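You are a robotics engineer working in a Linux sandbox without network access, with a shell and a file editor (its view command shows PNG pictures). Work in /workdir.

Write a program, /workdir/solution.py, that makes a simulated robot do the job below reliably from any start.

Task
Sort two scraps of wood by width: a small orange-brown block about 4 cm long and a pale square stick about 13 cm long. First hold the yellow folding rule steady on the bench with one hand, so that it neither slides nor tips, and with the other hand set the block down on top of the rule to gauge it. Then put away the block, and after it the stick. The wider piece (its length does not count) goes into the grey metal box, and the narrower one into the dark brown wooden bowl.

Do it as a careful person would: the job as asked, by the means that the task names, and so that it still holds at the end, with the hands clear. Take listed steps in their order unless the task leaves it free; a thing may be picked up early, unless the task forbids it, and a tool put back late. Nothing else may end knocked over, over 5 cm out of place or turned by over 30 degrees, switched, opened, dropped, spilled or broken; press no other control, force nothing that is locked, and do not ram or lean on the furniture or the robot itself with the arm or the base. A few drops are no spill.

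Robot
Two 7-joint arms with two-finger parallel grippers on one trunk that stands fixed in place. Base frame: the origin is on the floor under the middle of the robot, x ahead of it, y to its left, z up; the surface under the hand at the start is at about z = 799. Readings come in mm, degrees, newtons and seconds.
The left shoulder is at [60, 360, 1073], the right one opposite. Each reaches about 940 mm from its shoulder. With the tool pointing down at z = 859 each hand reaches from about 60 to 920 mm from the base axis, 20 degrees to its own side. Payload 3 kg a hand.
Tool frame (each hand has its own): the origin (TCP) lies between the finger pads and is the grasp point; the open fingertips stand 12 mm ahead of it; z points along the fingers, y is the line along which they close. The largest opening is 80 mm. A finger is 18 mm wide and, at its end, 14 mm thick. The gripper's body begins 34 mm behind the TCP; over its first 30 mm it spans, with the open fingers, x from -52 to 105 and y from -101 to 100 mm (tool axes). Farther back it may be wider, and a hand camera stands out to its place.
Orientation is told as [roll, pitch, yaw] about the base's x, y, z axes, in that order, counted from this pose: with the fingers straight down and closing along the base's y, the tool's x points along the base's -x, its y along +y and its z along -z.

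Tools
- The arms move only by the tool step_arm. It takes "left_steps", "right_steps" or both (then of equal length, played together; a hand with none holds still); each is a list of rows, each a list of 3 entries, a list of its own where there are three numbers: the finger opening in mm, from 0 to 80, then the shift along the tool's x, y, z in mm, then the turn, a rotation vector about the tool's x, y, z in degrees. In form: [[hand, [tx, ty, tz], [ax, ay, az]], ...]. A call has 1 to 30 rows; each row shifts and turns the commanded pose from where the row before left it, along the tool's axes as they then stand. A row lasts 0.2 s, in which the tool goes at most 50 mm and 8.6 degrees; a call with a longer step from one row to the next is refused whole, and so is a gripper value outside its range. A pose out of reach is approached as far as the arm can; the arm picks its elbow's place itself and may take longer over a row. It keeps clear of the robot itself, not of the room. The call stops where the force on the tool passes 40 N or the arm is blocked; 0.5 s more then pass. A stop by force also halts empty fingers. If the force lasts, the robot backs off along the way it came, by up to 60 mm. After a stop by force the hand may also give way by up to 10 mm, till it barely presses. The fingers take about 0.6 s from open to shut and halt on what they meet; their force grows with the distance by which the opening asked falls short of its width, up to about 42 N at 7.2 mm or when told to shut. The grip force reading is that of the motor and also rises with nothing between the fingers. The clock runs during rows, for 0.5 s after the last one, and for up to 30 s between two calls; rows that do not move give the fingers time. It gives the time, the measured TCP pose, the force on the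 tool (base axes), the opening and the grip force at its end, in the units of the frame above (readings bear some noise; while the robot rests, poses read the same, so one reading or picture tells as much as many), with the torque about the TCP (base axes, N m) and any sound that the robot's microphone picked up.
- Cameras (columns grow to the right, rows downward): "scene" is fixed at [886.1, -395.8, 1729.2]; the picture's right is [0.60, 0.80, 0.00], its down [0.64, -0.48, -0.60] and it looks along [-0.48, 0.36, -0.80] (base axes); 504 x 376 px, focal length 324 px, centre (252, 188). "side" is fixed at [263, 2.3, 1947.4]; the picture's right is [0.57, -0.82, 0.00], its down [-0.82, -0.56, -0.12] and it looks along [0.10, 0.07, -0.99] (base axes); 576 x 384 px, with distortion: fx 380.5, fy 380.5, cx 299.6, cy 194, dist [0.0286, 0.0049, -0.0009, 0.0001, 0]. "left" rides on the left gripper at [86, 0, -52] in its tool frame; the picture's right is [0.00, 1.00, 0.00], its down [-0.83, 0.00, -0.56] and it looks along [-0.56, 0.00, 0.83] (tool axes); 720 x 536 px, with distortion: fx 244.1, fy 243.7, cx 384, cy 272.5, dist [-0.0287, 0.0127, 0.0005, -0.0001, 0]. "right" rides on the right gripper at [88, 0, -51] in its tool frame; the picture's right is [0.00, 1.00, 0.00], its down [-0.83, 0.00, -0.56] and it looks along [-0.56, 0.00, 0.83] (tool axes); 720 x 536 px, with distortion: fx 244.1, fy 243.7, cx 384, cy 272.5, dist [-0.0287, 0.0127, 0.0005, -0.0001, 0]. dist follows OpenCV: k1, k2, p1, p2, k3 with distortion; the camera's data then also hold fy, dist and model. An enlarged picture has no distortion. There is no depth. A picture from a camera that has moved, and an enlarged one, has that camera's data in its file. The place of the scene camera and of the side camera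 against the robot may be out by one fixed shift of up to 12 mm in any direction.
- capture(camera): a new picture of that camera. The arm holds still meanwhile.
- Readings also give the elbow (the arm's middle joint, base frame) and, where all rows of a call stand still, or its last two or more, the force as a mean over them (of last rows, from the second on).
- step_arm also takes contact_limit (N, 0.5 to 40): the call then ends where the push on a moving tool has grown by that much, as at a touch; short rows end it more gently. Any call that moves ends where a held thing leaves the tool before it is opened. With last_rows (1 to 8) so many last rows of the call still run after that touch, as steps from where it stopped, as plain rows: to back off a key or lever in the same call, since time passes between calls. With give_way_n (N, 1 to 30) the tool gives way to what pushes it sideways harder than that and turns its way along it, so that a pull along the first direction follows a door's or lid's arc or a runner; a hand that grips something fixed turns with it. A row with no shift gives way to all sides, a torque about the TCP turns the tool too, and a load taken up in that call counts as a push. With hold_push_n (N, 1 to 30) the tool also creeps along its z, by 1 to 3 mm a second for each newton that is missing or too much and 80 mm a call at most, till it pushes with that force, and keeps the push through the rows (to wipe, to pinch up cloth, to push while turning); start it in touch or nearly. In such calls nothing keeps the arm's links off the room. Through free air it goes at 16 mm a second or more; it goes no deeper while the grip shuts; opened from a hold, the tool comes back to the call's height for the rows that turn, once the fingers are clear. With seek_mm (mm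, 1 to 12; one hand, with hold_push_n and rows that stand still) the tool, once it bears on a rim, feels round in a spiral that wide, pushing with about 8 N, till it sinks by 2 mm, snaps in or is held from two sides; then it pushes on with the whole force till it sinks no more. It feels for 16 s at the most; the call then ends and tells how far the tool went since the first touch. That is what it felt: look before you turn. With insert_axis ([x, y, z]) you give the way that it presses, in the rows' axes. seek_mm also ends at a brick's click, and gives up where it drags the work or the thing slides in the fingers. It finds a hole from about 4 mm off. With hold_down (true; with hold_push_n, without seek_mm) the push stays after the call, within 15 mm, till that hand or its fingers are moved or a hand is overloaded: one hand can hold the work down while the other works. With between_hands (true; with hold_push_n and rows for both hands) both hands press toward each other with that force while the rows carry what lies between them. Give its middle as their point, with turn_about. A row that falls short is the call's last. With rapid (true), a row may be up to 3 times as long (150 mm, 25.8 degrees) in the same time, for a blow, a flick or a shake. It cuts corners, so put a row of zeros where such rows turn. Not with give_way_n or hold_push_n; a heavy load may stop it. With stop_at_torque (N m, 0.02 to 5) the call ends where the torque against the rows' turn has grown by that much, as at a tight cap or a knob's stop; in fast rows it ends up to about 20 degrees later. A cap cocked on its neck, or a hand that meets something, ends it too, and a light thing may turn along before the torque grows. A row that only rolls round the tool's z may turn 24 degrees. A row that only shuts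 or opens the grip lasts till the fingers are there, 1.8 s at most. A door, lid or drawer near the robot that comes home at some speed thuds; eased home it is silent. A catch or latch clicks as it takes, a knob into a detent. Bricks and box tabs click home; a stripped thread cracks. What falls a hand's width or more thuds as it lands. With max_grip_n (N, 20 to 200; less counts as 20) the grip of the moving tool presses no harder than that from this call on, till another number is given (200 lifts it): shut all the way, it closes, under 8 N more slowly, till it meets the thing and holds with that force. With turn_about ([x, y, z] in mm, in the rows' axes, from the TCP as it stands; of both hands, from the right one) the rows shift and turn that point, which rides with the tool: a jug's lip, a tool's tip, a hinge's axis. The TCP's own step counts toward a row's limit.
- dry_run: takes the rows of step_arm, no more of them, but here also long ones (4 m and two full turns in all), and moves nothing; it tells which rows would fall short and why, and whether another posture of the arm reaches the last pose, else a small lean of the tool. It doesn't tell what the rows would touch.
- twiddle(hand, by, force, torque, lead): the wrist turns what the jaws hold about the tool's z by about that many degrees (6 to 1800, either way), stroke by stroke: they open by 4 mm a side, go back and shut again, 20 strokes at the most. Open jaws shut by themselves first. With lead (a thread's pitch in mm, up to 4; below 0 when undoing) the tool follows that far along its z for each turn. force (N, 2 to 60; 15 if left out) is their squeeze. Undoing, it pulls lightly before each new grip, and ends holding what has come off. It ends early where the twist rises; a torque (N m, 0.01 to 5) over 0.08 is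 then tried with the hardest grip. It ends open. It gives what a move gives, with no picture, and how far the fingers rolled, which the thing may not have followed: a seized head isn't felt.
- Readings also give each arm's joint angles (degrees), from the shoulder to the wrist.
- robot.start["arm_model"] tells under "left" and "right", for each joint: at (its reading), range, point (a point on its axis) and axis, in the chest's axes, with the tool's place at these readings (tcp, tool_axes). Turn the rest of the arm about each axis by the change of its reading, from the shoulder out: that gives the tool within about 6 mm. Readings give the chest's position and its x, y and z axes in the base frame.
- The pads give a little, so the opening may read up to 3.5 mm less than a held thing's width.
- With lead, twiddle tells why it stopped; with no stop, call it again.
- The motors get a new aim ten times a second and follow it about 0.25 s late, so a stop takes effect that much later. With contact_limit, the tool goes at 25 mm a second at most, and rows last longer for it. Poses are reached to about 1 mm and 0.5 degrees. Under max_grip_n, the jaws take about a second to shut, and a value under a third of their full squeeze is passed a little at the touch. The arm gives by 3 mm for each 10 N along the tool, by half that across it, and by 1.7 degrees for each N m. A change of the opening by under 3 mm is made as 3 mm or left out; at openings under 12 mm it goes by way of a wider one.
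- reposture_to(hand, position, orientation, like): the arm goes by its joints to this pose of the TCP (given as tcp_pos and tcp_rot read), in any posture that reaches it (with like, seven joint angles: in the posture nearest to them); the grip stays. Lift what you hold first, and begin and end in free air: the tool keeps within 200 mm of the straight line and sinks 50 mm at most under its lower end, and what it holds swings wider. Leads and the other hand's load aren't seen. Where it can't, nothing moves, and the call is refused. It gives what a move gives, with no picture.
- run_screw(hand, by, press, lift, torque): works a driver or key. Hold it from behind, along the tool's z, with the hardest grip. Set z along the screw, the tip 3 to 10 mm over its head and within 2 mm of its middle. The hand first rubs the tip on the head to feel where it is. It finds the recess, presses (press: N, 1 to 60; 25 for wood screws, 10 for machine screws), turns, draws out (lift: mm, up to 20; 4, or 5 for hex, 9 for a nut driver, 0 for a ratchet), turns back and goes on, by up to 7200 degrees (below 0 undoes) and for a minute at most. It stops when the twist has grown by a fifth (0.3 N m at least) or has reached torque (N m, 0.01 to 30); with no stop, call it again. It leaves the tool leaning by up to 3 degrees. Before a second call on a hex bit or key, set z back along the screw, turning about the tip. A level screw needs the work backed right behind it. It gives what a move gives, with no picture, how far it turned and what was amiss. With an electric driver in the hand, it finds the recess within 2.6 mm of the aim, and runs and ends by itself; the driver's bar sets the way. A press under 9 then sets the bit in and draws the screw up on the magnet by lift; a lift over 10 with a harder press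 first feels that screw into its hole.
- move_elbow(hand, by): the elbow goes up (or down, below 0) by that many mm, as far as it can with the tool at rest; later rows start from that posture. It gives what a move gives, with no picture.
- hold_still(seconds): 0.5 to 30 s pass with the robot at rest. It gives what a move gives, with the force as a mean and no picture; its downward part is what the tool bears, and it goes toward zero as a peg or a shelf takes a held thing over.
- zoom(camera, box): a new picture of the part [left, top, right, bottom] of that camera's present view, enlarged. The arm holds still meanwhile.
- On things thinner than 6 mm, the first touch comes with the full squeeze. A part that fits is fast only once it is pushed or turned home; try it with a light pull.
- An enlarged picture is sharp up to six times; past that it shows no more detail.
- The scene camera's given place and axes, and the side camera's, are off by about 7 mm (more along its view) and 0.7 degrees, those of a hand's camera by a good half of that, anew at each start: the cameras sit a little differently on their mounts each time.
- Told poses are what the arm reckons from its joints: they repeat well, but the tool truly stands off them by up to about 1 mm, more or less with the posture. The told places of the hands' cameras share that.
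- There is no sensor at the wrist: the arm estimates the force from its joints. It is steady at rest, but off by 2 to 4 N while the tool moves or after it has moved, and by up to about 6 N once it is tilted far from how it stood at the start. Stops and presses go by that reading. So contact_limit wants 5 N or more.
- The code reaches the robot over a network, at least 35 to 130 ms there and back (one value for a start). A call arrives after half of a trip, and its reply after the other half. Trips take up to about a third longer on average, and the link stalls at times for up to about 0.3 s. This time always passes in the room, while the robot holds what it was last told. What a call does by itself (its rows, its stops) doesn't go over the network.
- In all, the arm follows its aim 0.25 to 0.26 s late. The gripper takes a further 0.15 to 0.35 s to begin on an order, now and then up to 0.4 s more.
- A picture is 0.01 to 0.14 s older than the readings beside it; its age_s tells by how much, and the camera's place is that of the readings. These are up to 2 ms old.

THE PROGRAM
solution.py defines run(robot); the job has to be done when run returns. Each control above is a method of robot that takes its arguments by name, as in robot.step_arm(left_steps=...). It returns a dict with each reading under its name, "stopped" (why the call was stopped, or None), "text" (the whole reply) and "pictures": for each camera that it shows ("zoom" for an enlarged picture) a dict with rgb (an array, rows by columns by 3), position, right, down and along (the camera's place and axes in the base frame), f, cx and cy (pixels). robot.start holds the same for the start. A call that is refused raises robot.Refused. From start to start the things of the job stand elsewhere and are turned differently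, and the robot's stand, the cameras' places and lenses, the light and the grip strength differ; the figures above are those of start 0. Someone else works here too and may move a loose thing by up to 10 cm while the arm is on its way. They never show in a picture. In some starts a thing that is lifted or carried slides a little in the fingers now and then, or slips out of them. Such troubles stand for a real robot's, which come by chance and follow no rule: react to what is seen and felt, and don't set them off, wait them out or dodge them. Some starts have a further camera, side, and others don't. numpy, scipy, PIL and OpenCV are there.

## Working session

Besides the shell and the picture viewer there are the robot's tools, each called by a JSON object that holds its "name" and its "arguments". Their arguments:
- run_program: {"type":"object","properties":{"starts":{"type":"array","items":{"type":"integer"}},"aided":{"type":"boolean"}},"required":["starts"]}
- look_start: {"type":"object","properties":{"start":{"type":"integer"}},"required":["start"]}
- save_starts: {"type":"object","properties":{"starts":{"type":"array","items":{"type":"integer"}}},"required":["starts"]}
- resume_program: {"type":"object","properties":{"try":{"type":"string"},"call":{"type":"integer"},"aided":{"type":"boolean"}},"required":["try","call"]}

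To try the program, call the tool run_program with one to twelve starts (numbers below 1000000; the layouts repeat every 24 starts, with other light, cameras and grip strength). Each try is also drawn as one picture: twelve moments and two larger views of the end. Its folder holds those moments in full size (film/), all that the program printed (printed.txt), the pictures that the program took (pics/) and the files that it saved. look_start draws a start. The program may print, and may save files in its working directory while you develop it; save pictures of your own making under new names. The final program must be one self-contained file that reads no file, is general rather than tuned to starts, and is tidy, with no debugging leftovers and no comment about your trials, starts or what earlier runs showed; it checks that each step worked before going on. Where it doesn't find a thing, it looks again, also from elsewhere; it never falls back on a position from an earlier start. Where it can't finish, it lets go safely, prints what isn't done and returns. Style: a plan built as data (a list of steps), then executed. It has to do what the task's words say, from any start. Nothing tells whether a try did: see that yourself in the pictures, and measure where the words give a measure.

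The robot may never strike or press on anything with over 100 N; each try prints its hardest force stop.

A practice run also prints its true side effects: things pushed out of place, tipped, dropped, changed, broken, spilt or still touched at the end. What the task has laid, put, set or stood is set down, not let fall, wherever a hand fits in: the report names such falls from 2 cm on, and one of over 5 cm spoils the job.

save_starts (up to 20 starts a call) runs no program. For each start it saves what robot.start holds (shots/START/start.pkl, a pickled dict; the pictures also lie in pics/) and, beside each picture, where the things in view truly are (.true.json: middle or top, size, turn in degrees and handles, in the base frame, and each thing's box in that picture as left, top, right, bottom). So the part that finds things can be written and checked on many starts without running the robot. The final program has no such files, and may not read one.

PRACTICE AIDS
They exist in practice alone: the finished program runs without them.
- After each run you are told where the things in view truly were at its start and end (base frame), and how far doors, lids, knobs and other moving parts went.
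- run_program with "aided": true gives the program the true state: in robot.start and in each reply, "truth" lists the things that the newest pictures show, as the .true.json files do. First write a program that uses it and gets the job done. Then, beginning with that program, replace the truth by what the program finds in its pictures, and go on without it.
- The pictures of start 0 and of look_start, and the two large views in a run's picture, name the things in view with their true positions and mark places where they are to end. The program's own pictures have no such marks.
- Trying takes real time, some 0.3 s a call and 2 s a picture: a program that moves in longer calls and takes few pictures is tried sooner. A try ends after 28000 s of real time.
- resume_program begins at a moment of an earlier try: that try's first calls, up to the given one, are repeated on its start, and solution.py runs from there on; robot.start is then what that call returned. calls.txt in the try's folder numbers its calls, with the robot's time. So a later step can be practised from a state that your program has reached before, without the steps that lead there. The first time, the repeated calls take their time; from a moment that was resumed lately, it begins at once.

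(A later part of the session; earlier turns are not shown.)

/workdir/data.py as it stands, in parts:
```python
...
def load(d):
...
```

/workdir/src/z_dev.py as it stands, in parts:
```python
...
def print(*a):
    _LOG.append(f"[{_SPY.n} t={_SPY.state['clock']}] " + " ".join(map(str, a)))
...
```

View /workdir/runs/009_start14/film.png

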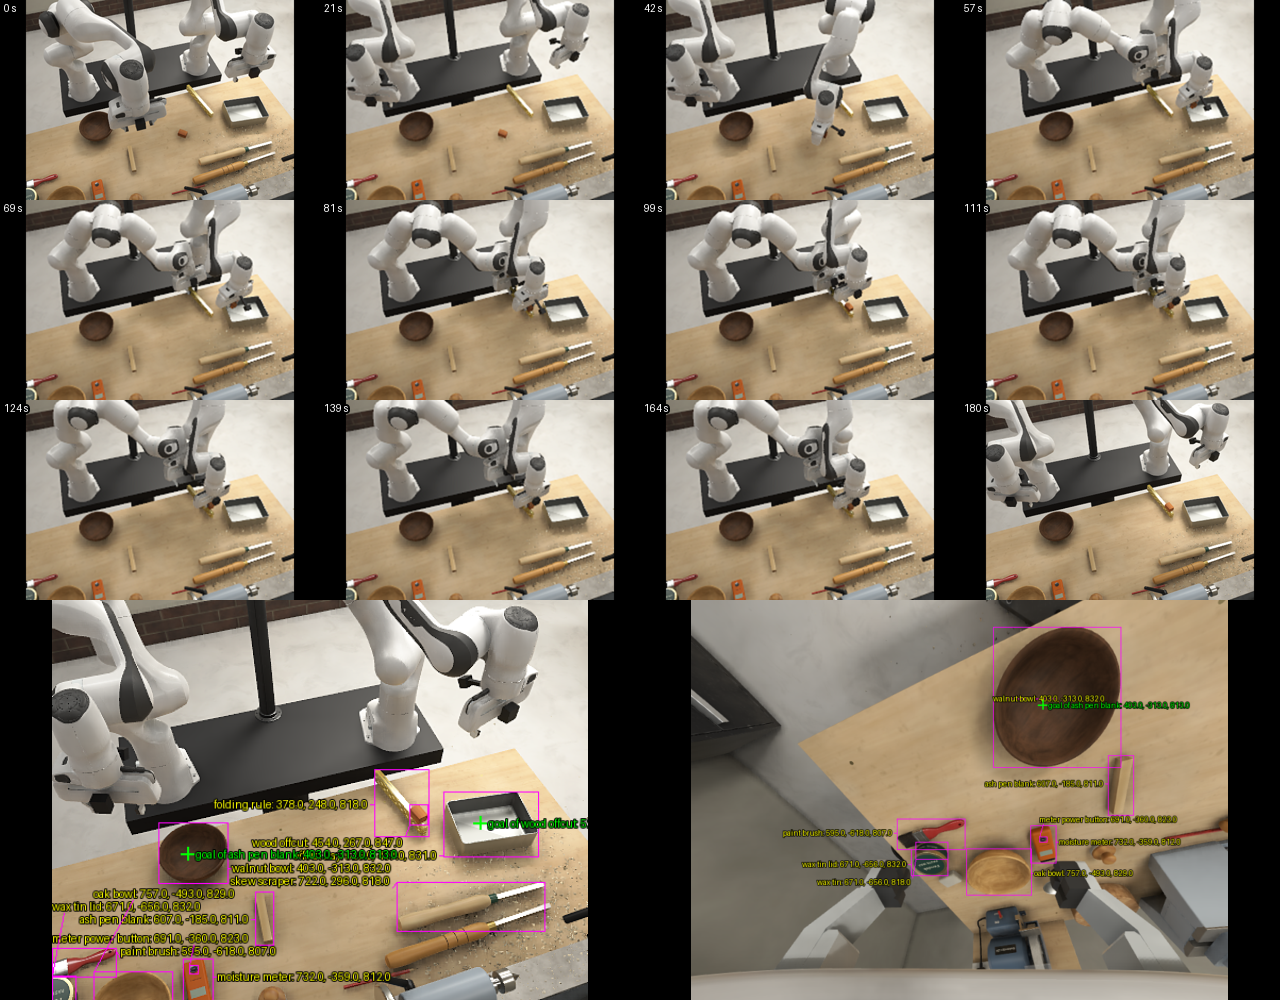

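```bash
cd /workdir && cat > rl.py <<'E'
import pickle,sys,numpy as np
for d in sys.argv[1:]:
    last=None; print(d)
    for e in pickle.load(open(d+'/log.pkl','rb')):
        t=e['truth'].get('rule'); st=e['state']
        if t and (t['centre'],t['yaw'],t['tilt'])!=last:
            last=(t['centre'],t['yaw'],t['tilt']); print('  ',e['n'],e['kw'],last,st['right_tcp_pos'],st['right_tcp_rot'],st['right_width'],st['left_width'])
E
python rl.py runs/009_start{26,16,19,14} | sed 's/\.0\b//g'; grep -h "rule True\|took rule" runs/009_start26/dev.txt | grep -v follow | cut -c1-120
```

```text
runs/009_start26
   0 {} ([491, -187, 814], 83, 0) [535.4, -312.8, 1073.4] [0, 0, 0] 80 80
   39 {} ([492, -187, 814], 83, 0) [479.9, -281.5, 820.6] [-0.1, -14.9, 82.8] 17 27.9
   40 {'hold_push_n': 6, 'hold_down': True} ([492, -186, 814], 83, 0) [480, -281.1, 820.5] [-0.1, -14.9, 82.8] 17 27.9
   41 {} ([492, -187, 814], 83, 0) [480.1, -281.3, 820.5] [-0.1, -14.8, 82.7] 17 27.9
   43 {} ([492, -186, 814], 83, 0) [480.3, -281.1, 820.5] [-0.1, -14.8, 82.7] 17 27.9
   45 {'contact_limit': 6} ([493, -187, 814], 83, 0) [480.4, -281.4, 820.4] [-0.1, -14.8, 82.8] 17 27.9
   46 {'contact_limit': 5} ([492, -187, 814], 83, 0) [480.4, -281.5, 820.4] [-0.1, -14.8, 82.7] 17 27.9
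   49 {} ([493, -187, 814], 83, 0) [480.5, -281.4, 820.4] [-0.1, -14.9, 82.8] 17 43.9
   50 {'seconds': 1.5} ([492, -187, 814], 83, 0) [480.4, -281.6, 820.4] [-0.1, -14.9, 82.8] 17 43.9
   58 {'contact_limit': 8} ([493, -186, 814], 83, 0) [480.6, -281, 820.4] [-0.1, -14.9, 82.8] 17 43.9
   62 {} ([492, -187, 814], 83, 0) [480.5, -281.3, 820.3] [-0.1, -14.9, 82.8] 17 43.9
   64 {} ([493, -187, 814], 83, 0) [480.5, -281.4, 820.3] [-0.1, -14.8, 82.7] 17 27.6
   65 {} ([494, -187, 814], 82, 0) [480.4, -281, 818.5] [-0.1, -14.8, 82.2] 33 27.6
runs/009_start16
   0 {} ([477, 23, 821], 162, 0) [562.5, -237.7, 1131.9] [0, 0, 0] 79.9 79.9
   41 {} ([477, 22, 821], 162, 0) [566, -7.4, 827.6] [0, 30, -18.4] 17 27.4
   42 {'hold_push_n': 6, 'hold_down': True} ([476, 23, 821], 162, 0) [565, -7, 827.6] [0, 30, -18.4] 17 27.4
   50 {'seconds': 1.5} ([475, 23, 821], 162, 0) [564.6, -5.9, 827.7] [0.1, 29.6, -18.3] 17 43.2
   51 {'camera': 'left'} ([475, 24, 821], 162, 0) [564.6, -5.9, 827.7] [0.1, 29.6, -18.3] 17 43.2
runs/009_start19
   0 {} ([449, -63, 813], 173, 0) [474.1, -286.8, 1136.9] [0, 0, -0.1] 80.1 80.1
   41 {'hold_push_n': 6, 'hold_down': True} ([448, -63, 813], 173, 0) [541.4, -73.3, 819.7] [0.4, 30.1, -6.5] 17.1 28
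   46 {'contact_limit': 6} ([447, -63, 813], 173, 0) [540.5, -73.2, 819.4] [0.4, 29.6, -6.5] 17.1 28
   48 {'seconds': 0.5} ([448, -63, 813], 173, 0) [540.9, -73, 819.4] [0.3, 29.8, -6.5] 17.1 28
   50 {} ([447, -63, 813], 173, 0) [540.6, -72.9, 819.3] [0.3, 29.6, -6.5] 17.1 44.1
   52 {'camera': 'left'} ([447, -62, 813], 173, 0) [540.5, -72.8, 819.3] [0.3, 29.6, -6.5] 17.1 44.1
   53 {} ([447, -63, 813], 173, 0) [540.5, -72.8, 819.3] [0.3, 29.6, -6.5] 17.1 44.1
   54 {} ([447, -62, 813], 173, 0) [540.5, -72.8, 819.3] [0.3, 29.6, -6.5] 17.1 44.1
runs/009_start14
   0 {} ([376, 246, 818], -167, 0) [671.2, -141.5, 1159.9] [0, 0, 0] 80.1 80.1
   49 {} ([376, 247, 818], -167, 0) [307.2, 231.4, 832.5] [-0.3, -29.9, 13.3] 16.7 28.1
   50 {'hold_push_n': 6, 'hold_down': True} ([377, 248, 818], -167, 0) [308.6, 232.5, 832.3] [-0.1, -29.8, 13.1] 16.7 28.1
   51 {} ([378, 248, 818], -167, 0) [309.1, 232.7, 832.3] [-0.1, -29.7, 13.1] 16.7 28.1
[9 t=8.3]   find rule True err [ 0.7 -1.4] yaw -0.4 top -0.1 q 1.33 seen 1.00
[12 t=26.5]   confirm rule True err [ 0.3 -2.1] yaw -0.3 top -0.1 q 1.16 seen 0.84
[31 t=57.6]   confirm rule True err [ 0.1 -1.9] yaw -0.4 top -0.1 q 1.32 seen 1.00
[35 t=62.7]   confirm rule True err [ 0.3 -1.5] yaw -0.5 top -0.1 q 1.24 seen 1.00
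[39 t=69.1]   took rule [-0.8  0.3 -0.3 -0.1  0.1  0.2] 17.0
[42 t=72.9]   confirm rule True err [ 0.4 -0.4] yaw -0.1 top -0.1 q 1.09 seen 0.58
[54 t=87.4]   confirm rule True err [ 0.4 -1.1] yaw 0.1 top -0.1 q 0.90 seen 1.00
[89 t=142.6]   confirm rule True err [ 1.6 -1.2] yaw 0.1 top -0.1 q 1.02 seen 0.89
[107 t=166.8]   confirm rule True err [-0.9  0.1] yaw 0.2 top -0.1 q 1.35 seen 0.73
```

```bash
cd /workdir && cat mk.sh && cat ed.py && cat src/a_head.py src/b_motion.py
```

```text
#!/bin/sh
cd /workdir/src
cat a_head.py b_motion.py c_view.py d_find.py e_eyes.py f_job.py $1 > ../solution.py
def sub(p,*pairs):
    p='/workdir/src/'+p+'.py'; s=open(p).read()
    for a,b in zip(pairs[::2],pairs[1::2]):
        if isinstance(a,tuple):
            i=s.index(a[0]); j=s.index(a[1],i+1) if a[1] else len(s); s=s[:i]+b+s[j:]
        else:
            assert s.count(a)==1,(s.count(a),a); s=s.replace(a,b)
    open(p,'w').write(s)
"""Gauge a wooden block on a folding rule, then sort block and stick by width.

Lengths are in mm and angles in degrees, in the base frame. A pose is the
vector [x, y, z, roll, pitch, yaw] of a hand's TCP. The job itself is the list
of steps that sorting_plan builds, near the end of the file.
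"""
import contextlib
import functools
import itertools
from collections import namedtuple
from dataclasses import dataclass, replace

import cv2
import numpy as np
from scipy import ndimage
from scipy.optimize import least_squares
from scipy.spatial import KDTree
from scipy.spatial.distance import cdist
from scipy.spatial.transform import Rotation

HANDS = ("left", "right")
SIDE = {"left": 1.0, "right": -1.0}
OTHER = {"left": "right", "right": "left"}

# The robot.
FINGERS_DOWN = np.diag([-1.0, 1.0, -1.0])
SHOULDER = {hand: np.array([60.0, 360.0 * SIDE[hand], 1073.0]) for hand in HANDS}
UPPER_ARM, FOREARM, WRIST_OFFSET, WRIST_TO_TCP = 327.0, 393.0, 88.0, 207.0
FULL_OPENING = 80.0
TIP_AHEAD = 12.0
BODY_BEHIND = 34.0
MAX_ROWS = 30

# The workplace: rough bench height, the stretch of it that is searched, and the
# rough length, width and height by which each thing is recognised.
BENCH_GUESS = 800.0
WORK_AREA = ((220.0, 880.0), (-720.0, 720.0))
SIZES = {
    "rule": (235.0, 17.0, 34.0),
    "block": (42.0, 28.0, 24.0),
    "stick": (130.0, 20.0, 20.0),
    "box": (200.0, 140.0, 60.0),
    "bowl": (167.0, 167.0, 62.0),
}
VESSELS = ("box", "bowl")
SHOVE = 100.0

# Rounds of poses from which the bench is looked over: x, y to the hand's own side,
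# height over the bench and yaw to that side. Each round ends where the hands wait.
LOOKOUTS = (
    ((600, 210, 250, -15), (410, 200, 290, -15), (420, 430, 290, 20)),
    ((640, 370, 200, 10), (500, 190, 210, -35), (350, 310, 230, 0), (420, 430, 290, 20)),
)
OVERVIEW_LIMITS = ((300.0, -650.0), (720.0, 650.0))
OVERVIEW_OFFSETS = ((-70, 0), (-130, 110), (-130, -110), (40, 130), (40, -130))

# Heights over the bench: of the foot of a carried piece, and of an empty hand that
# travels, has let go, or looks for a thing. HOVER is counted from a grasp.
CARRY_HEIGHT, TRAVEL_HEIGHT, CLEAR_HEIGHT, OVERVIEW_HEIGHT = 80.0, 100.0, 125.0, 230.0
HOVER = 70.0

# How far down a piece the fingertips reach; the box's rim stops the gripper's body,
# so a piece has to stand well out of the fingers to reach its floor.
FIRM_DEPTH = 19.0
DEPTH_FOR = {"box": 13.0, "bowl": FIRM_DEPTH}
FINGER_ROOM = 8.0
HOLDING_PUSH = 6.0
WORST_COST = 200.0
MAX_SETBACKS = 8


class StepFailed(Exception):
    """A step of the plan did not have the effect it should have."""


# --------------------------------------------------------------------------
# Geometry
# --------------------------------------------------------------------------

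def heading(yaw):
    return np.array([np.cos(np.radians(yaw)), np.sin(np.radians(yaw))])


def distance(a, b):
    return np.linalg.norm(a - b)


def wrapped(angle, period=360.0):
    return (angle + period / 2) % period - period / 2


def tool_axes(pose):
    return Rotation.from_euler("xyz", pose[3:], degrees=True).as_matrix() @ FINGERS_DOWN


def from_tool(pose, points):
    return np.asarray(points) @ tool_axes(pose).T + pose[:3]


def shifted(pose, dx=0.0, dy=0.0, dz=0.0):
    return pose + [dx, dy, dz, 0, 0, 0]


def at_height(pose, z):
    return shifted(pose, dz=z - pose[2])


def drawn_back(pose, length):
    return shifted(pose, *(-length * tool_axes(pose)[:, 2]))


def lattice(*axes):
    """All combinations of the given coordinates, one point a row."""
    return np.stack(np.meshgrid(*axes, indexing="ij"), -1).reshape(-1, len(axes))


def square(xy, reach):
    """The area round a point, as the spans of x and y."""
    return np.column_stack([xy - reach, xy + reach])


@dataclass(frozen=True)
class Thing:
    """An upright thing: middle in the plane, turn, size and height of its foot."""
    name: str
    xy: np.ndarray
    yaw: float
    size: tuple
    foot: float

    @property
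    def top(self):
        return self.foot + self.size[2]

    @property
    def axes(self):
        return np.array([heading(self.yaw), heading(self.yaw + 90)])

    def _beyond(self, xy):
        local = (xy - self.xy) @ self.axes.T
        if self.name == "bowl":
            return np.linalg.norm(local, axis=-1) - self.size[0] / 2
        return (np.abs(local) - np.array(self.size[:2]) / 2).max(axis=-1)

    def covers(self, xy, margin=0.0):
        return self._beyond(xy) < margin

    def gap_to(self, points):
        """Distance of points from the thing; a vessel counts by its wall."""
        aside = self._beyond(points[:, :2])
        if self.name in VESSELS:
            aside = np.abs(aside + 5) - 5
        return np.maximum(aside, points[:, 2] - self.top)


@dataclass(frozen=True)
class Load:
    """A piece in a hand: its middle and size in tool axes, and the pose at which it was taken."""
    name: str
    middle: np.ndarray
    size: np.ndarray
    origin: np.ndarray

    @classmethod
    def of(cls, piece, pose):
        middle = ([*piece.xy, (piece.foot + piece.top) / 2] - pose[:3]) @ tool_axes(pose)
        lengthwise = abs(wrapped(piece.yaw - pose[5], 180)) < 45
        return cls(piece.name, middle * [1, 0, 1], np.take(piece.size, [0, 1, 2] if lengthwise else [1, 0, 2]), pose)

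    @property
    def below(self):
        return self.middle[2] + self.size[2] / 2

    def corners(self, margin):
        return self.middle + lattice([-1, 1], [-1, 1], [-1, 1]) * (self.size / 2 + margin)

    def placed(self, pose):
        """The piece as it stands when the hand opens at a pose."""
        x, y, height = self.size
        return Thing(self.name, from_tool(pose, self.middle)[:2], pose[5] + 90 * (y > x),
                     (max(x, y), min(x, y), height), pose[2] - self.below)


def rest_height(piece, vessel):
    """How high over the bench a piece lies in the middle of a vessel; a long one bridges the bowl."""
    span, _, depth = SIZES[vessel]
    return 4.0 + (vessel == "bowl") * depth * (SIZES[piece][0] / span) ** 3


@functools.cache
def hand_points(opening):
    """Points on the fingers and under gripper and camera, and on their way in, in tool axes."""
    body = lattice(np.linspace(-20, 20, 6), np.linspace(-102, 102, 27), [-BODY_BEHIND])
    fitting = lattice(np.linspace(-52, -28, 4), np.linspace(-18, 18, 5), [-40])
    camera = lattice(np.linspace(76, 112, 5), np.linspace(-46, 46, 11), [-40])
    fingers = [lattice([-10, 0, 10], side * (opening / 2 + np.linspace(0, thickness, 3)), [z])
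               for side in (-1, 1) for z, thickness in ((TIP_AHEAD, 14), (-4, 15), (-13, 21), (-22, 26))]
    points = np.vstack([body, fitting, camera, *fingers])
    return np.vstack([points, points - [0, 0, 25]])


def arm_bearing(hand, xy):
    dx, dy = xy - SHOULDER[hand][:2]
    return np.degrees(np.arctan2(dy, dx))


def hand_pose(hand, xy, z, yaw, pitch=0.0, roll=0.0):
    """A pose whose yaw is unwrapped round the middle of that wrist's range."""
    middle = arm_bearing(hand, np.asarray(xy)) - 45 * SIDE[hand]
    return np.array([*xy, z, roll, pitch, middle + wrapped(yaw - middle)])


def wrist_strain(hand, pose):
    """0 for a straight wrist, 1 near the end of its turn."""
    turn = SIDE[hand] * (pose[5] - arm_bearing(hand, pose[:2]))
    return turn / 105 if turn > 0 else -turn / 180


def arm_line(hand, pose):
    """Points along the middle of an arm with its elbow up."""
    shoulder = SHOULDER[hand]
    outward = np.append(heading(arm_bearing(hand, pose[:2])), 0)
    back = from_tool(pose, [0, 0, -WRIST_TO_TCP])
    wrist = back - WRIST_OFFSET * outward
    span = np.linalg.norm(wrist - shoulder)
    along = (wrist - shoulder) / span
    up = np.array([0, 0, 1]) - along[2] * along
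    reach = (span ** 2 + UPPER_ARM ** 2 - FOREARM ** 2) / (2 * span)
    rise = np.sqrt(max(UPPER_ARM ** 2 - reach ** 2, 0))
    elbow = shoulder + reach * along + rise * up / np.linalg.norm(up)
    joints = [from_tool(pose, [0, 0, -110]), back, wrist, elbow]
    return np.vstack([np.linspace(a, b, 10) for a, b in zip(joints, joints[1:])])


# --------------------------------------------------------------------------
# Motion
# --------------------------------------------------------------------------

def rows_along(poses, opening):
    """The rows of step_arm that lead from each pose to the next."""
    rows = []
    for here, there in zip(poses, poses[1:]):
        axes = tool_axes(here)
        turn = Rotation.from_matrix(axes.T @ tool_axes(there)).as_rotvec(degrees=True)
        rows.append([float(opening), (axes.T @ (there[:3] - here[:3])).tolist(), turn.tolist()])
    return rows


def eased(waypoints, stride):
    """Poses at most a stride apart through the waypoints, slowing down at each."""
    poses = [waypoints[0]]
    for here, there in zip(waypoints, waypoints[1:]):
        change = there - here
        rows = max(np.linalg.norm(change[:3]) / stride, np.abs(change[3:]).sum() / 8.0)
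        if rows > 0.005:
            count = int(np.ceil(rows * np.pi / 2))
            shares = (1 - np.cos(np.pi * np.arange(1, count + 1) / count)) / 2
            poses += [here + share * change for share in shares]
    return poses


class Arms:
    """Moves the hands by poses and keeps the newest readings."""

    def __init__(self, robot):
        self.robot = robot
        self.readings = robot.start
        self.opening = {hand: FULL_OPENING for hand in HANDS}
        self.loads = {hand: None for hand in HANDS}

    def pose(self, hand):
        x, y, z = self.readings[f"{hand}_tcp_pos"]
        roll, pitch, yaw = self.readings[f"{hand}_tcp_rot"]
        return hand_pose(hand, (x, y), z, yaw, pitch, roll)

    def width(self, hand):
        return self.readings[f"{hand}_width"]

    def has_load(self, hand):
        return self.loads[hand] is not None and abs(self.width(hand) - self.loads[hand].size[1]) < 7

    def check_load(self, hand):
        if self.loads[hand] and not self.has_load(hand):
            raise StepFailed(f"the {self.loads[hand].name} slipped out of the fingers")

    def _rows(self, paths):
        length = max(len(path) for path in paths.values())
        return {f"{hand}_steps": rows_along(path + path[-1:] * (length - len(path)), self.opening[hand])
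                for hand, path in paths.items()}

    def _play(self, paths, **options):
        """Runs the paths; gives the reason if they were cut short."""
        rows = self._rows(paths)
        for first in range(0, max(map(len, rows.values())), MAX_ROWS):
            part = {key: value[first:first + MAX_ROWS] for key, value in rows.items()}
            try:
                self.readings = self.robot.step_arm(**part, **options)
            except self.robot.Refused as refusal:
                raise StepFailed(f"a move was refused: {refusal}") from refusal
            for hand in HANDS:
                self.check_load(hand)
            if self.readings["stopped"]:
                return self.readings["stopped"]
        return None

    def can_follow(self, legs):
        """Whether the legs, each a hand and its next pose, can be run one after another."""
        paths = {hand: [self.pose(hand)] for hand, _ in legs}
        for mover, pose in legs:
            for hand, path in paths.items():
                path.append(pose if hand == mover else path[-1])
        try:
            return "fall short" not in self.robot.dry_run(**self._rows(paths))["text"]
        except self.robot.Refused:
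            return False

    def move(self, routes, stride=45.0):
        """Takes each hand through its waypoints, in free air."""
        paths = {hand: eased([self.pose(hand), *route], stride) + route[-1:]
                 for hand, route in routes.items()}
        stopped = self._play(paths)
        if stopped:
            raise StepFailed(f"a move was stopped: {stopped}")
        for hand, route in routes.items():
            if np.linalg.norm((self.pose(hand) - route[-1])[:3]) > 8:
                raise StepFailed(f"the {hand} hand fell short of its goal")

    def settle(self, hand, pose):
        """Takes out what is left between a hand and a pose close by."""
        for _ in range(2):
            if np.abs(self.pose(hand) - pose).max() > 0.4:
                self.move({hand: [pose]}, stride=10.0)

    def feel(self, hand, pose, stride, limit=6.0):
        """Goes slowly straight toward a pose; tells whether it was stopped on the way."""
        here = self.pose(hand)
        count = max(1, int(np.ceil(np.linalg.norm((pose - here)[:3]) / stride)))
        return bool(self._play({hand: list(np.linspace(here, pose, count + 1))}, contact_limit=limit))

    def lower(self, hand, pose, early, late):
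        """Lowers a load until it bears on something, most gently from so far above a pose to so far below.

        Tells whether it does bear.
        """
        touched = (self.feel(hand, shifted(pose, dz=early), stride=4.0)
                   or self.feel(hand, shifted(pose, dz=-late), stride=0.8, limit=5.0))
        self.rest(0.5)
        self.check_load(hand)
        return touched

    def hold_down(self, hand, push):
        """Presses along the fingers, and keeps on until that hand is moved."""
        self._play({hand: [self.pose(hand)] * 6}, hold_push_n=push, hold_down=True)

    def rest(self, seconds):
        self.readings = self.robot.hold_still(seconds=seconds)

    def grip(self, hand, opening):
        """Drives the fingers to an opening; gives the width they stand at."""
        self.opening[hand] = float(np.clip(opening, 0, FULL_OPENING))
        self._play({hand: [self.pose(hand)] * 3})
        return self.width(hand)
```

```bash
cd /workdir && cat src/f_job.py
```

```text
# --------------------------------------------------------------------------
# Choosing poses
# --------------------------------------------------------------------------

Grasp = namedtuple("Grasp", "cost pose across opening")
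Stance = namedtuple("Stance", "cost hold place")


def lookout(hand, spot, bench):
    x, y, height, yaw = spot
    return hand_pose(hand, (x, SIDE[hand] * y), bench + height, SIDE[hand] * yaw)


def carrying_pose(hand, load, xy, foot, yaw):
    """The pose that has the middle of a load over xy and its foot at that height."""
    pose = hand_pose(hand, xy, foot + load.below, yaw)
    return shifted(pose, *(xy - from_tool(pose, load.middle)[:2]))


class Room:
    """What stands round a thing, for judging how well a hand fits in there."""

    def __init__(self, eyes, name, blocked, carried=None):
        self.bench, self.blocked = eyes.bench, blocked
        self.others = [thing for thing in eyes.things.values() if thing.name not in (name, carried)]
        self.clutter = KDTree(eyes.clutter(eyes.things[name].xy))

    def cost(self, hand, pose, opening):
        strain = wrist_strain(hand, pose)
        if strain > 1:
            return np.inf
        points = from_tool(pose, hand_points(opening))
        gap = min(points[:, 2].min() - self.bench, *(thing.gap_to(points).min() for thing in self.others))
        crowded = np.isfinite(self.clutter.query(points, distance_upper_bound=6.0)[0]).sum()
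        tried = sum(np.exp(-(((pose - other) / [25, 25, 4, 7, 7, 45]) ** 2).sum()) for other in self.blocked)
        return 3 * max(0, 5 - gap) + 20 * max(0, 3 - gap) + 2 * np.sqrt(crowded) + 40 * tried + 6 * strain ** 2


def grasps(hand, piece, room, deepest, yaw_now):
    """The better ways to take a piece from above, the best first.

    Where room is short, the hand takes it off its middle, less deep, leaning or barely open.
    """
    length, width, height = piece.size
    deepest = min(deepest, height - 5)

    def awkwardness(way):
        turn, slide, depth, roll, slack = way
        return 4 * bool(turn % 180) + 50 * abs(slide) + 1.5 * (deepest - depth) + 1.5 * abs(roll) + FINGER_ROOM - slack

    turns = range(0, 360, 90 if length + 2 * FINGER_ROOM < FULL_OPENING else 180)
    ways = itertools.product(turns, np.linspace(-0.36, 0.36, 7), np.linspace(deepest, 9, 4),
                             range(-21, 22, 7), (FINGER_ROOM, 3.5))
    found, bound = [], WORST_COST
    for way in sorted(ways, key=awkwardness):
        if awkwardness(way) > bound:
            break
        turn, slide, depth, roll, slack = way
        across, along = (length, width) if turn % 180 else (width, length)
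        yaw = piece.yaw + turn
        pose = hand_pose(hand, piece.xy + slide * along * heading(yaw), piece.top - depth + TIP_AHEAD, yaw, roll=roll)
        cost = awkwardness(way) + room.cost(hand, pose, across + 2 * slack) + 0.02 * abs(pose[5] - yaw_now)
        found.append(Grasp(cost, pose, across, across + 2 * slack))
        bound = min(bound, cost + 15)
    return sorted((grasp for grasp in found if grasp.cost < bound), key=lambda grasp: grasp.cost)


def stances(holder, rule, load, room, yaw_now):
    """Pairs of poses, one holding an end of the rule and one with the load on its other end, the best first."""
    placer, opening = OTHER[holder], rule.size[1] + 2 * FINGER_ROOM
    found = []
    for yaw in (rule.yaw, rule.yaw + 180):
        holds, places = [], []
        for flip, lean, depth, inset in itertools.product((0, 180), (0, 15, 30), (22, 14), (22, 45)):
            xy = rule.xy + (rule.size[0] / 2 - inset) * heading(yaw)
            pose = hand_pose(holder, xy, rule.top - depth + TIP_AHEAD, yaw + flip, -lean if flip else lean)
            cost = room.cost(holder, pose, opening) + 0.02 * abs(pose[5] - yaw_now)
            holds.append((cost + 0.15 * lean + 0.5 * (22 - depth), pose))
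        for turn, inset in itertools.product((0, 90, 180, 270), (38, 60)):
            xy = rule.xy - (rule.size[0] / 2 - inset) * heading(yaw)
            pose = carrying_pose(placer, load, xy, rule.top, yaw + turn)
            places.append((room.cost(placer, pose, load.size[1] + 2 * FINGER_ROOM) + (5 if turn % 180 else 0), pose))
        for (hold_cost, hold), (place_cost, place) in itertools.product(holds, places):
            arm_gap = cdist(arm_line(holder, hold), arm_line(placer, place)).min()
            hand_gap = cdist(*(from_tool(pose, hand_points(opening))[:, :2] for pose in (hold, place))).min()
            cost = hold_cost + place_cost + 0.3 * max(0, 200 - arm_gap) + 0.3 * max(0, 60 - hand_gap)
            if hand_gap > 15 and cost < WORST_COST:
                found.append(Stance(cost, hold, place))
    return sorted(found, key=lambda stance: stance.cost)


# --------------------------------------------------------------------------
# The steps of the job
# --------------------------------------------------------------------------

class Job:
    """The actions that a plan is made of. Each checks its effect and raises StepFailed without it."""

    def __init__(self, robot):
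        self.arms = Arms(robot)
        self.eyes = Eyes(robot, self.arms)
        self.things = self.eyes.things
        self.blocked = []
        self.stance = None

    def route(self, hand, start, goal):
        """Up, across above everything on the bench, and down."""
        load = self.arms.loads[hand]
        level = max(self.eyes.bench + (CARRY_HEIGHT + load.below if load else TRAVEL_HEIGHT), min(start[2], goal[2]))
        if distance(start[:2], goal[:2]) < 15 and np.abs(start - goal)[3:].max() < 16:
            return [goal]
        return [at_height(start, max(level, start[2])), at_height(goal, max(level, goal[2])), goal]

    def legs(self, hand, *goals):
        starts = [self.arms.pose(hand), *goals]
        return [(hand, pose) for start, goal in zip(starts, goals) for pose in self.route(hand, start, goal)]

    def travel(self, hand, goal):
        self.arms.move({hand: self.route(hand, self.arms.pose(hand), goal)})

    def park(self, hand):
        if not self.arms.loads[hand]:
            self.arms.opening[hand] = FULL_OPENING
        self.travel(hand, lookout(hand, LOOKOUTS[0][-1], self.eyes.bench))

    def survey(self):
        """Looks over the bench until the cameras are calibrated and every thing is found."""
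        views = []
        for spots in LOOKOUTS:
            for spot in spots:
                self.arms.move({hand: [lookout(hand, spot, self.eyes.bench)] for hand in HANDS})
                views += [self.eyes.look(hand) for hand in HANDS]
            missing = [] if self.eyes.calibrate() else ["bench top"]
            missing += [name for name in SIZES if not self.eyes.find(name, views, WORK_AREA)]
            if not missing:
                return
        raise StepFailed(f"could not make out the {' or the '.join(missing)}")

    def locate(self, hand, name):
        """Looks for a thing from above its last place, then from round that place."""
        last, views = self.things[name].xy, []
        for offset in OVERVIEW_OFFSETS:
            xy = np.clip(last + offset, *OVERVIEW_LIMITS)
            pose = hand_pose(hand, xy, self.eyes.bench + OVERVIEW_HEIGHT, arm_bearing(hand, xy))
            if self.arms.can_follow(self.legs(hand, pose)):
                self.travel(hand, pose)
                views.append(self.eyes.look(hand))
                if name not in self.eyes.review(views[-1], name) or self.eyes.find(name, views, WORK_AREA):
                    return
        raise StepFailed(f"could not find the {name}")

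    def close_in(self, hand, name, aim):
        """Goes to the pose that aim gives, until a look at the thing from there bears it out."""
        pose, located = aim(), set()
        for _ in range(6):
            self.travel(hand, pose)
            for doubtful in self.eyes.review(self.eyes.look(hand), name):
                if doubtful == name or doubtful not in located:
                    self.locate(hand, doubtful)
                    located.add(doubtful)
            pose = aim()
            if len(self.route(hand, self.arms.pose(hand), pose)) == 1:
                self.arms.settle(hand, pose)
                return pose
        raise StepFailed(f"the {name} does not stay in one place")

    def take_hold(self, hand, name, grasp):
        """Lowers the open fingers round a thing, looking once more on the way, and shuts them."""
        arms, thing, pose = self.arms, self.things[name], grasp.pose
        arms.grip(hand, grasp.opening)
        run_in = thing.top + TIP_AHEAD + 14 - pose[2]
        if not arms.feel(hand, drawn_back(pose, run_in), stride=5.0, limit=8.0):
            if not self.eyes.confirm(name, self.eyes.look(hand), within=5.0):
                raise StepFailed(f"the {name} is no longer under the hand")
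            pose = shifted(pose, *(self.things[name].xy - thing.xy))
            arms.settle(hand, drawn_back(pose, run_in))
            if not arms.feel(hand, pose, stride=3.0):
                arms.settle(hand, pose)
        if arms.pose(hand)[2] - TIP_AHEAD > thing.top - 7:
            self.blocked.append(pose)
            raise StepFailed(f"something is in the hand's way to the {name}")
        if abs(arms.grip(hand, 0) - grasp.across) > 6:
            arms.grip(hand, grasp.opening)
            raise StepFailed(f"the fingers missed the {name}")

    def pick_up(self, hand, name, deepest):
        arms = self.arms
        if arms.loads[hand]:
            return

        def aim():
            nonlocal grasp
            room = Room(self.eyes, name, self.blocked)
            for grasp in grasps(hand, self.things[name], room, deepest, arms.pose(hand)[5])[:40]:
                hover = drawn_back(grasp.pose, HOVER)
                if arms.can_follow(self.legs(hand, hover, grasp.pose)):
                    return hover
            raise StepFailed(f"the {hand} hand cannot get at the {name}")

        grasp = None
        if distance(arms.pose(hand)[:2], self.things[name].xy) > 15:
            self.locate(hand, name)
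        self.close_in(hand, name, aim)
        self.take_hold(hand, name, grasp)
        arms.loads[hand] = Load.of(self.things[name], arms.pose(hand))
        arms.move({hand: [drawn_back(grasp.pose, 20)]}, stride=10.0)

    def hold_rule(self, holder):
        """Grips one end of the rule and presses it to the bench, leaving the other end for the other hand."""
        arms, placer = self.arms, OTHER[holder]

        def aim():
            load = arms.loads[placer]
            room = Room(self.eyes, "rule", self.blocked, load.name)
            for self.stance in stances(holder, self.things["rule"], load, room, arms.pose(holder)[5])[:60]:
                _, hold, place = self.stance
                away = (place - hold)[:2] / distance(place[:2], hold[:2])
                wait = shifted(place, *(50 * away + [0, 90 * SIDE[placer]]), CARRY_HEIGHT - SIZES["rule"][2])
                hover = drawn_back(hold, HOVER)
                legs = self.legs(placer, wait) + self.legs(holder, hover, hold)
                legs += [(placer, pose) for pose in self.route(placer, wait, shifted(place, *(-10 * away)))]
                if arms.can_follow(legs):
                    if np.abs(arms.pose(placer) - wait).max() > 30:
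                        self.travel(placer, wait)
                    return hover
            raise StepFailed("there is no room for both hands at the rule")

        self.close_in(holder, "rule", aim)
        width = self.things["rule"].size[1]
        self.take_hold(holder, "rule", Grasp(self.stance.cost, self.stance.hold, width, width + 2 * FINGER_ROOM))
        arms.hold_down(holder, HOLDING_PUSH)
        self.check_rule_held(holder)

    def check_rule_held(self, holder):
        if abs(self.arms.width(holder) - SIZES["rule"][1]) > 5 or distance(self.arms.pose(holder)[:2], self.stance.hold[:2]) > 10:
            raise StepFailed("the rule is not held")

    def set_on_rule(self, hand, name):
        """Sets the piece down on the held rule, lets go, and sees that it rests there."""
        arms, load, place = self.arms, self.arms.loads[hand], self.stance.place
        self.travel(hand, shifted(place, dz=28))
        self.eyes.confirm("rule", self.eyes.look(hand), within=6.0)
        rule = self.things["rule"]
        spot = rule.xy + rule.axes[0] * (rule.axes[0] @ (from_tool(place, load.middle)[:2] - rule.xy))
        place = carrying_pose(hand, load, spot, rule.top, place[5])
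        arms.settle(hand, shifted(place, dz=28))
        if not arms.lower(hand, place, early=4.0, late=7.0) or arms.pose(hand)[2] > place[2] + 18:
            raise StepFailed(f"the {name} did not come to rest on the rule")
        self.check_rule_held(OTHER[hand])
        self.let_go(hand)
        arms.rest(1.5)
        self.things[name] = replace(self.things[name], foot=rule.top)
        if not self.eyes.confirm(name, self.eyes.look(hand), within=6.0):
            raise StepFailed(f"the {name} did not stay on the rule")
        self.check_rule_held(OTHER[hand])

    def let_go(self, hand):
        """Opens the fingers a little and draws the hand straight up."""
        arms, load = self.arms, self.arms.loads[hand]
        if load:
            self.things[load.name] = load.placed(arms.pose(hand))
        arms.loads[hand] = None
        if arms.opening[hand] == 0:
            arms.grip(hand, arms.width(hand) + 2 * FINGER_ROOM)
        pose = arms.pose(hand)
        arms.move({hand: [at_height(pose, max(pose[2], self.eyes.bench + CLEAR_HEIGHT))]}, stride=25.0)

    def withdraw(self, hand):
        self.let_go(hand)
        self.park(hand)

    def put_in(self, hand, name, vessel):
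        """Sets the piece down in the middle of a vessel and sees that it lies there."""
        arms, load = self.arms, self.arms.loads[hand]

        def aim():
            goal, yaw_now = self.things[vessel], arms.pose(hand)[5]
            yaws = goal.yaw + np.arange(0, 360, 15 if vessel == "bowl" else 90)
            poses = [carrying_pose(hand, load, goal.xy, self.eyes.bench + CARRY_HEIGHT, yaw) for yaw in yaws]
            for pose in sorted(poses, key=lambda pose: wrist_strain(hand, pose) ** 2 + abs(pose[5] - yaw_now) / 300):
                if arms.can_follow(self.legs(hand, pose, shifted(pose, dz=-CARRY_HEIGHT))):
                    return pose
            raise StepFailed(f"the {hand} hand cannot get at the {vessel}")

        hover = self.close_in(hand, vessel, aim)
        rest = at_height(hover, self.eyes.bench + rest_height(name, vessel) + load.below)
        on_rim = self.things[vessel].top - BODY_BEHIND
        rest[2] = max(rest[2], on_rim)
        if not arms.lower(hand, rest, early=8.0, late=rest[2] - on_rim + 5) or arms.pose(hand)[2] > rest[2] + 20:
            raise StepFailed(f"the {name} did not come to rest in the {vessel}")
        self.let_go(hand)
        if not self.eyes.lies_in(name, vessel, self.eyes.look(hand)):
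            raise StepFailed(f"the {name} is not in the {vessel}")

    def recover(self):
        """Brings both hands clear after a setback; a piece that is still held stays in its hand."""
        arms = self.arms
        arms.rest(1.0)
        for hand in HANDS:
            if not arms.has_load(hand):
                self.let_go(hand)
        for hand in sorted(HANDS, key=arms.has_load):
            self.park(hand)

    def give_up(self):
        """Sets what is held back where it was taken from and brings the hands clear."""
        for hand in HANDS:
            with contextlib.suppress(StepFailed):
                if self.arms.has_load(hand):
                    origin = self.arms.loads[hand].origin
                    self.travel(hand, shifted(origin, dz=HOVER))
                    self.arms.lower(hand, origin, early=10.0, late=45.0)
                self.withdraw(hand)


# --------------------------------------------------------------------------
# The plan
# --------------------------------------------------------------------------

# After a setback the plan is taken up again so many steps back.
Step = namedtuple("Step", "aim action arguments back", defaults=((), 0))

OPENING = [Step("find the rule, the two pieces, the box and the bowl", Job.survey)]


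def sorting_plan(things, widths):
    """The steps of the job for the things as they were found."""
    narrower, wider = sorted(("block", "stick"), key=widths.get)
    vessel = {wider: "box", narrower: "bowl"}
    hand = {piece: min(HANDS, key=lambda hand: max(distance(things[name].xy, SHOULDER[hand][:2])
                                                   for name in (piece, vessel[piece])))
            for piece in vessel}
    placer, holder, carrier = hand["block"], OTHER[hand["block"]], hand["stick"]
    return [
        Step("pick up the block", Job.pick_up, (placer, "block", FIRM_DEPTH)),
        Step("hold the rule steady", Job.hold_rule, (holder,), back=1),
        Step("set the block down on the rule", Job.set_on_rule, (placer, "block"), back=2),
        Step("take the block up again", Job.pick_up, (placer, "block", DEPTH_FOR[vessel["block"]])),
        Step("let go of the rule", Job.withdraw, (holder,), back=1),
        Step(f"put the block into the {vessel['block']}", Job.put_in, (placer, "block", vessel["block"]), back=2),
        Step("bring that hand clear", Job.park, (placer,)),
        Step("pick up the stick", Job.pick_up, (carrier, "stick", DEPTH_FOR[vessel["stick"]])),
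        Step(f"put the stick into the {vessel['stick']}", Job.put_in, (carrier, "stick", vessel["stick"]), back=1),
        Step("bring the hands clear", Job.park, (carrier,)),
    ]


def execute(plan, job):
    """Works through a plan; gives the steps that are left undone."""
    position = setbacks = 0
    while position < len(plan):
        step = plan[position]
        try:
            step.action(job, *step.arguments)
            position += 1
        except StepFailed as trouble:
            print(f"Could not {step.aim}: {trouble}.")
            position -= step.back
            setbacks += 1
            with contextlib.suppress(StepFailed):
                job.recover()
            if setbacks > MAX_SETBACKS:
                break
    return plan[position:]


def run(robot):
    job = Job(robot)
    if execute(OPENING, job):
        undone = ["gauge the block on the rule", "put the block away", "put the stick away"]
    else:
        undone = [step.aim for step in execute(sorting_plan(job.things, job.eyes.widths), job)]
    if undone:
        job.give_up()
        print(f"Not done: {'; '.join(undone)}.")
    else:
        print("Done: the block was gauged on the rule and both pieces are put away.")
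```

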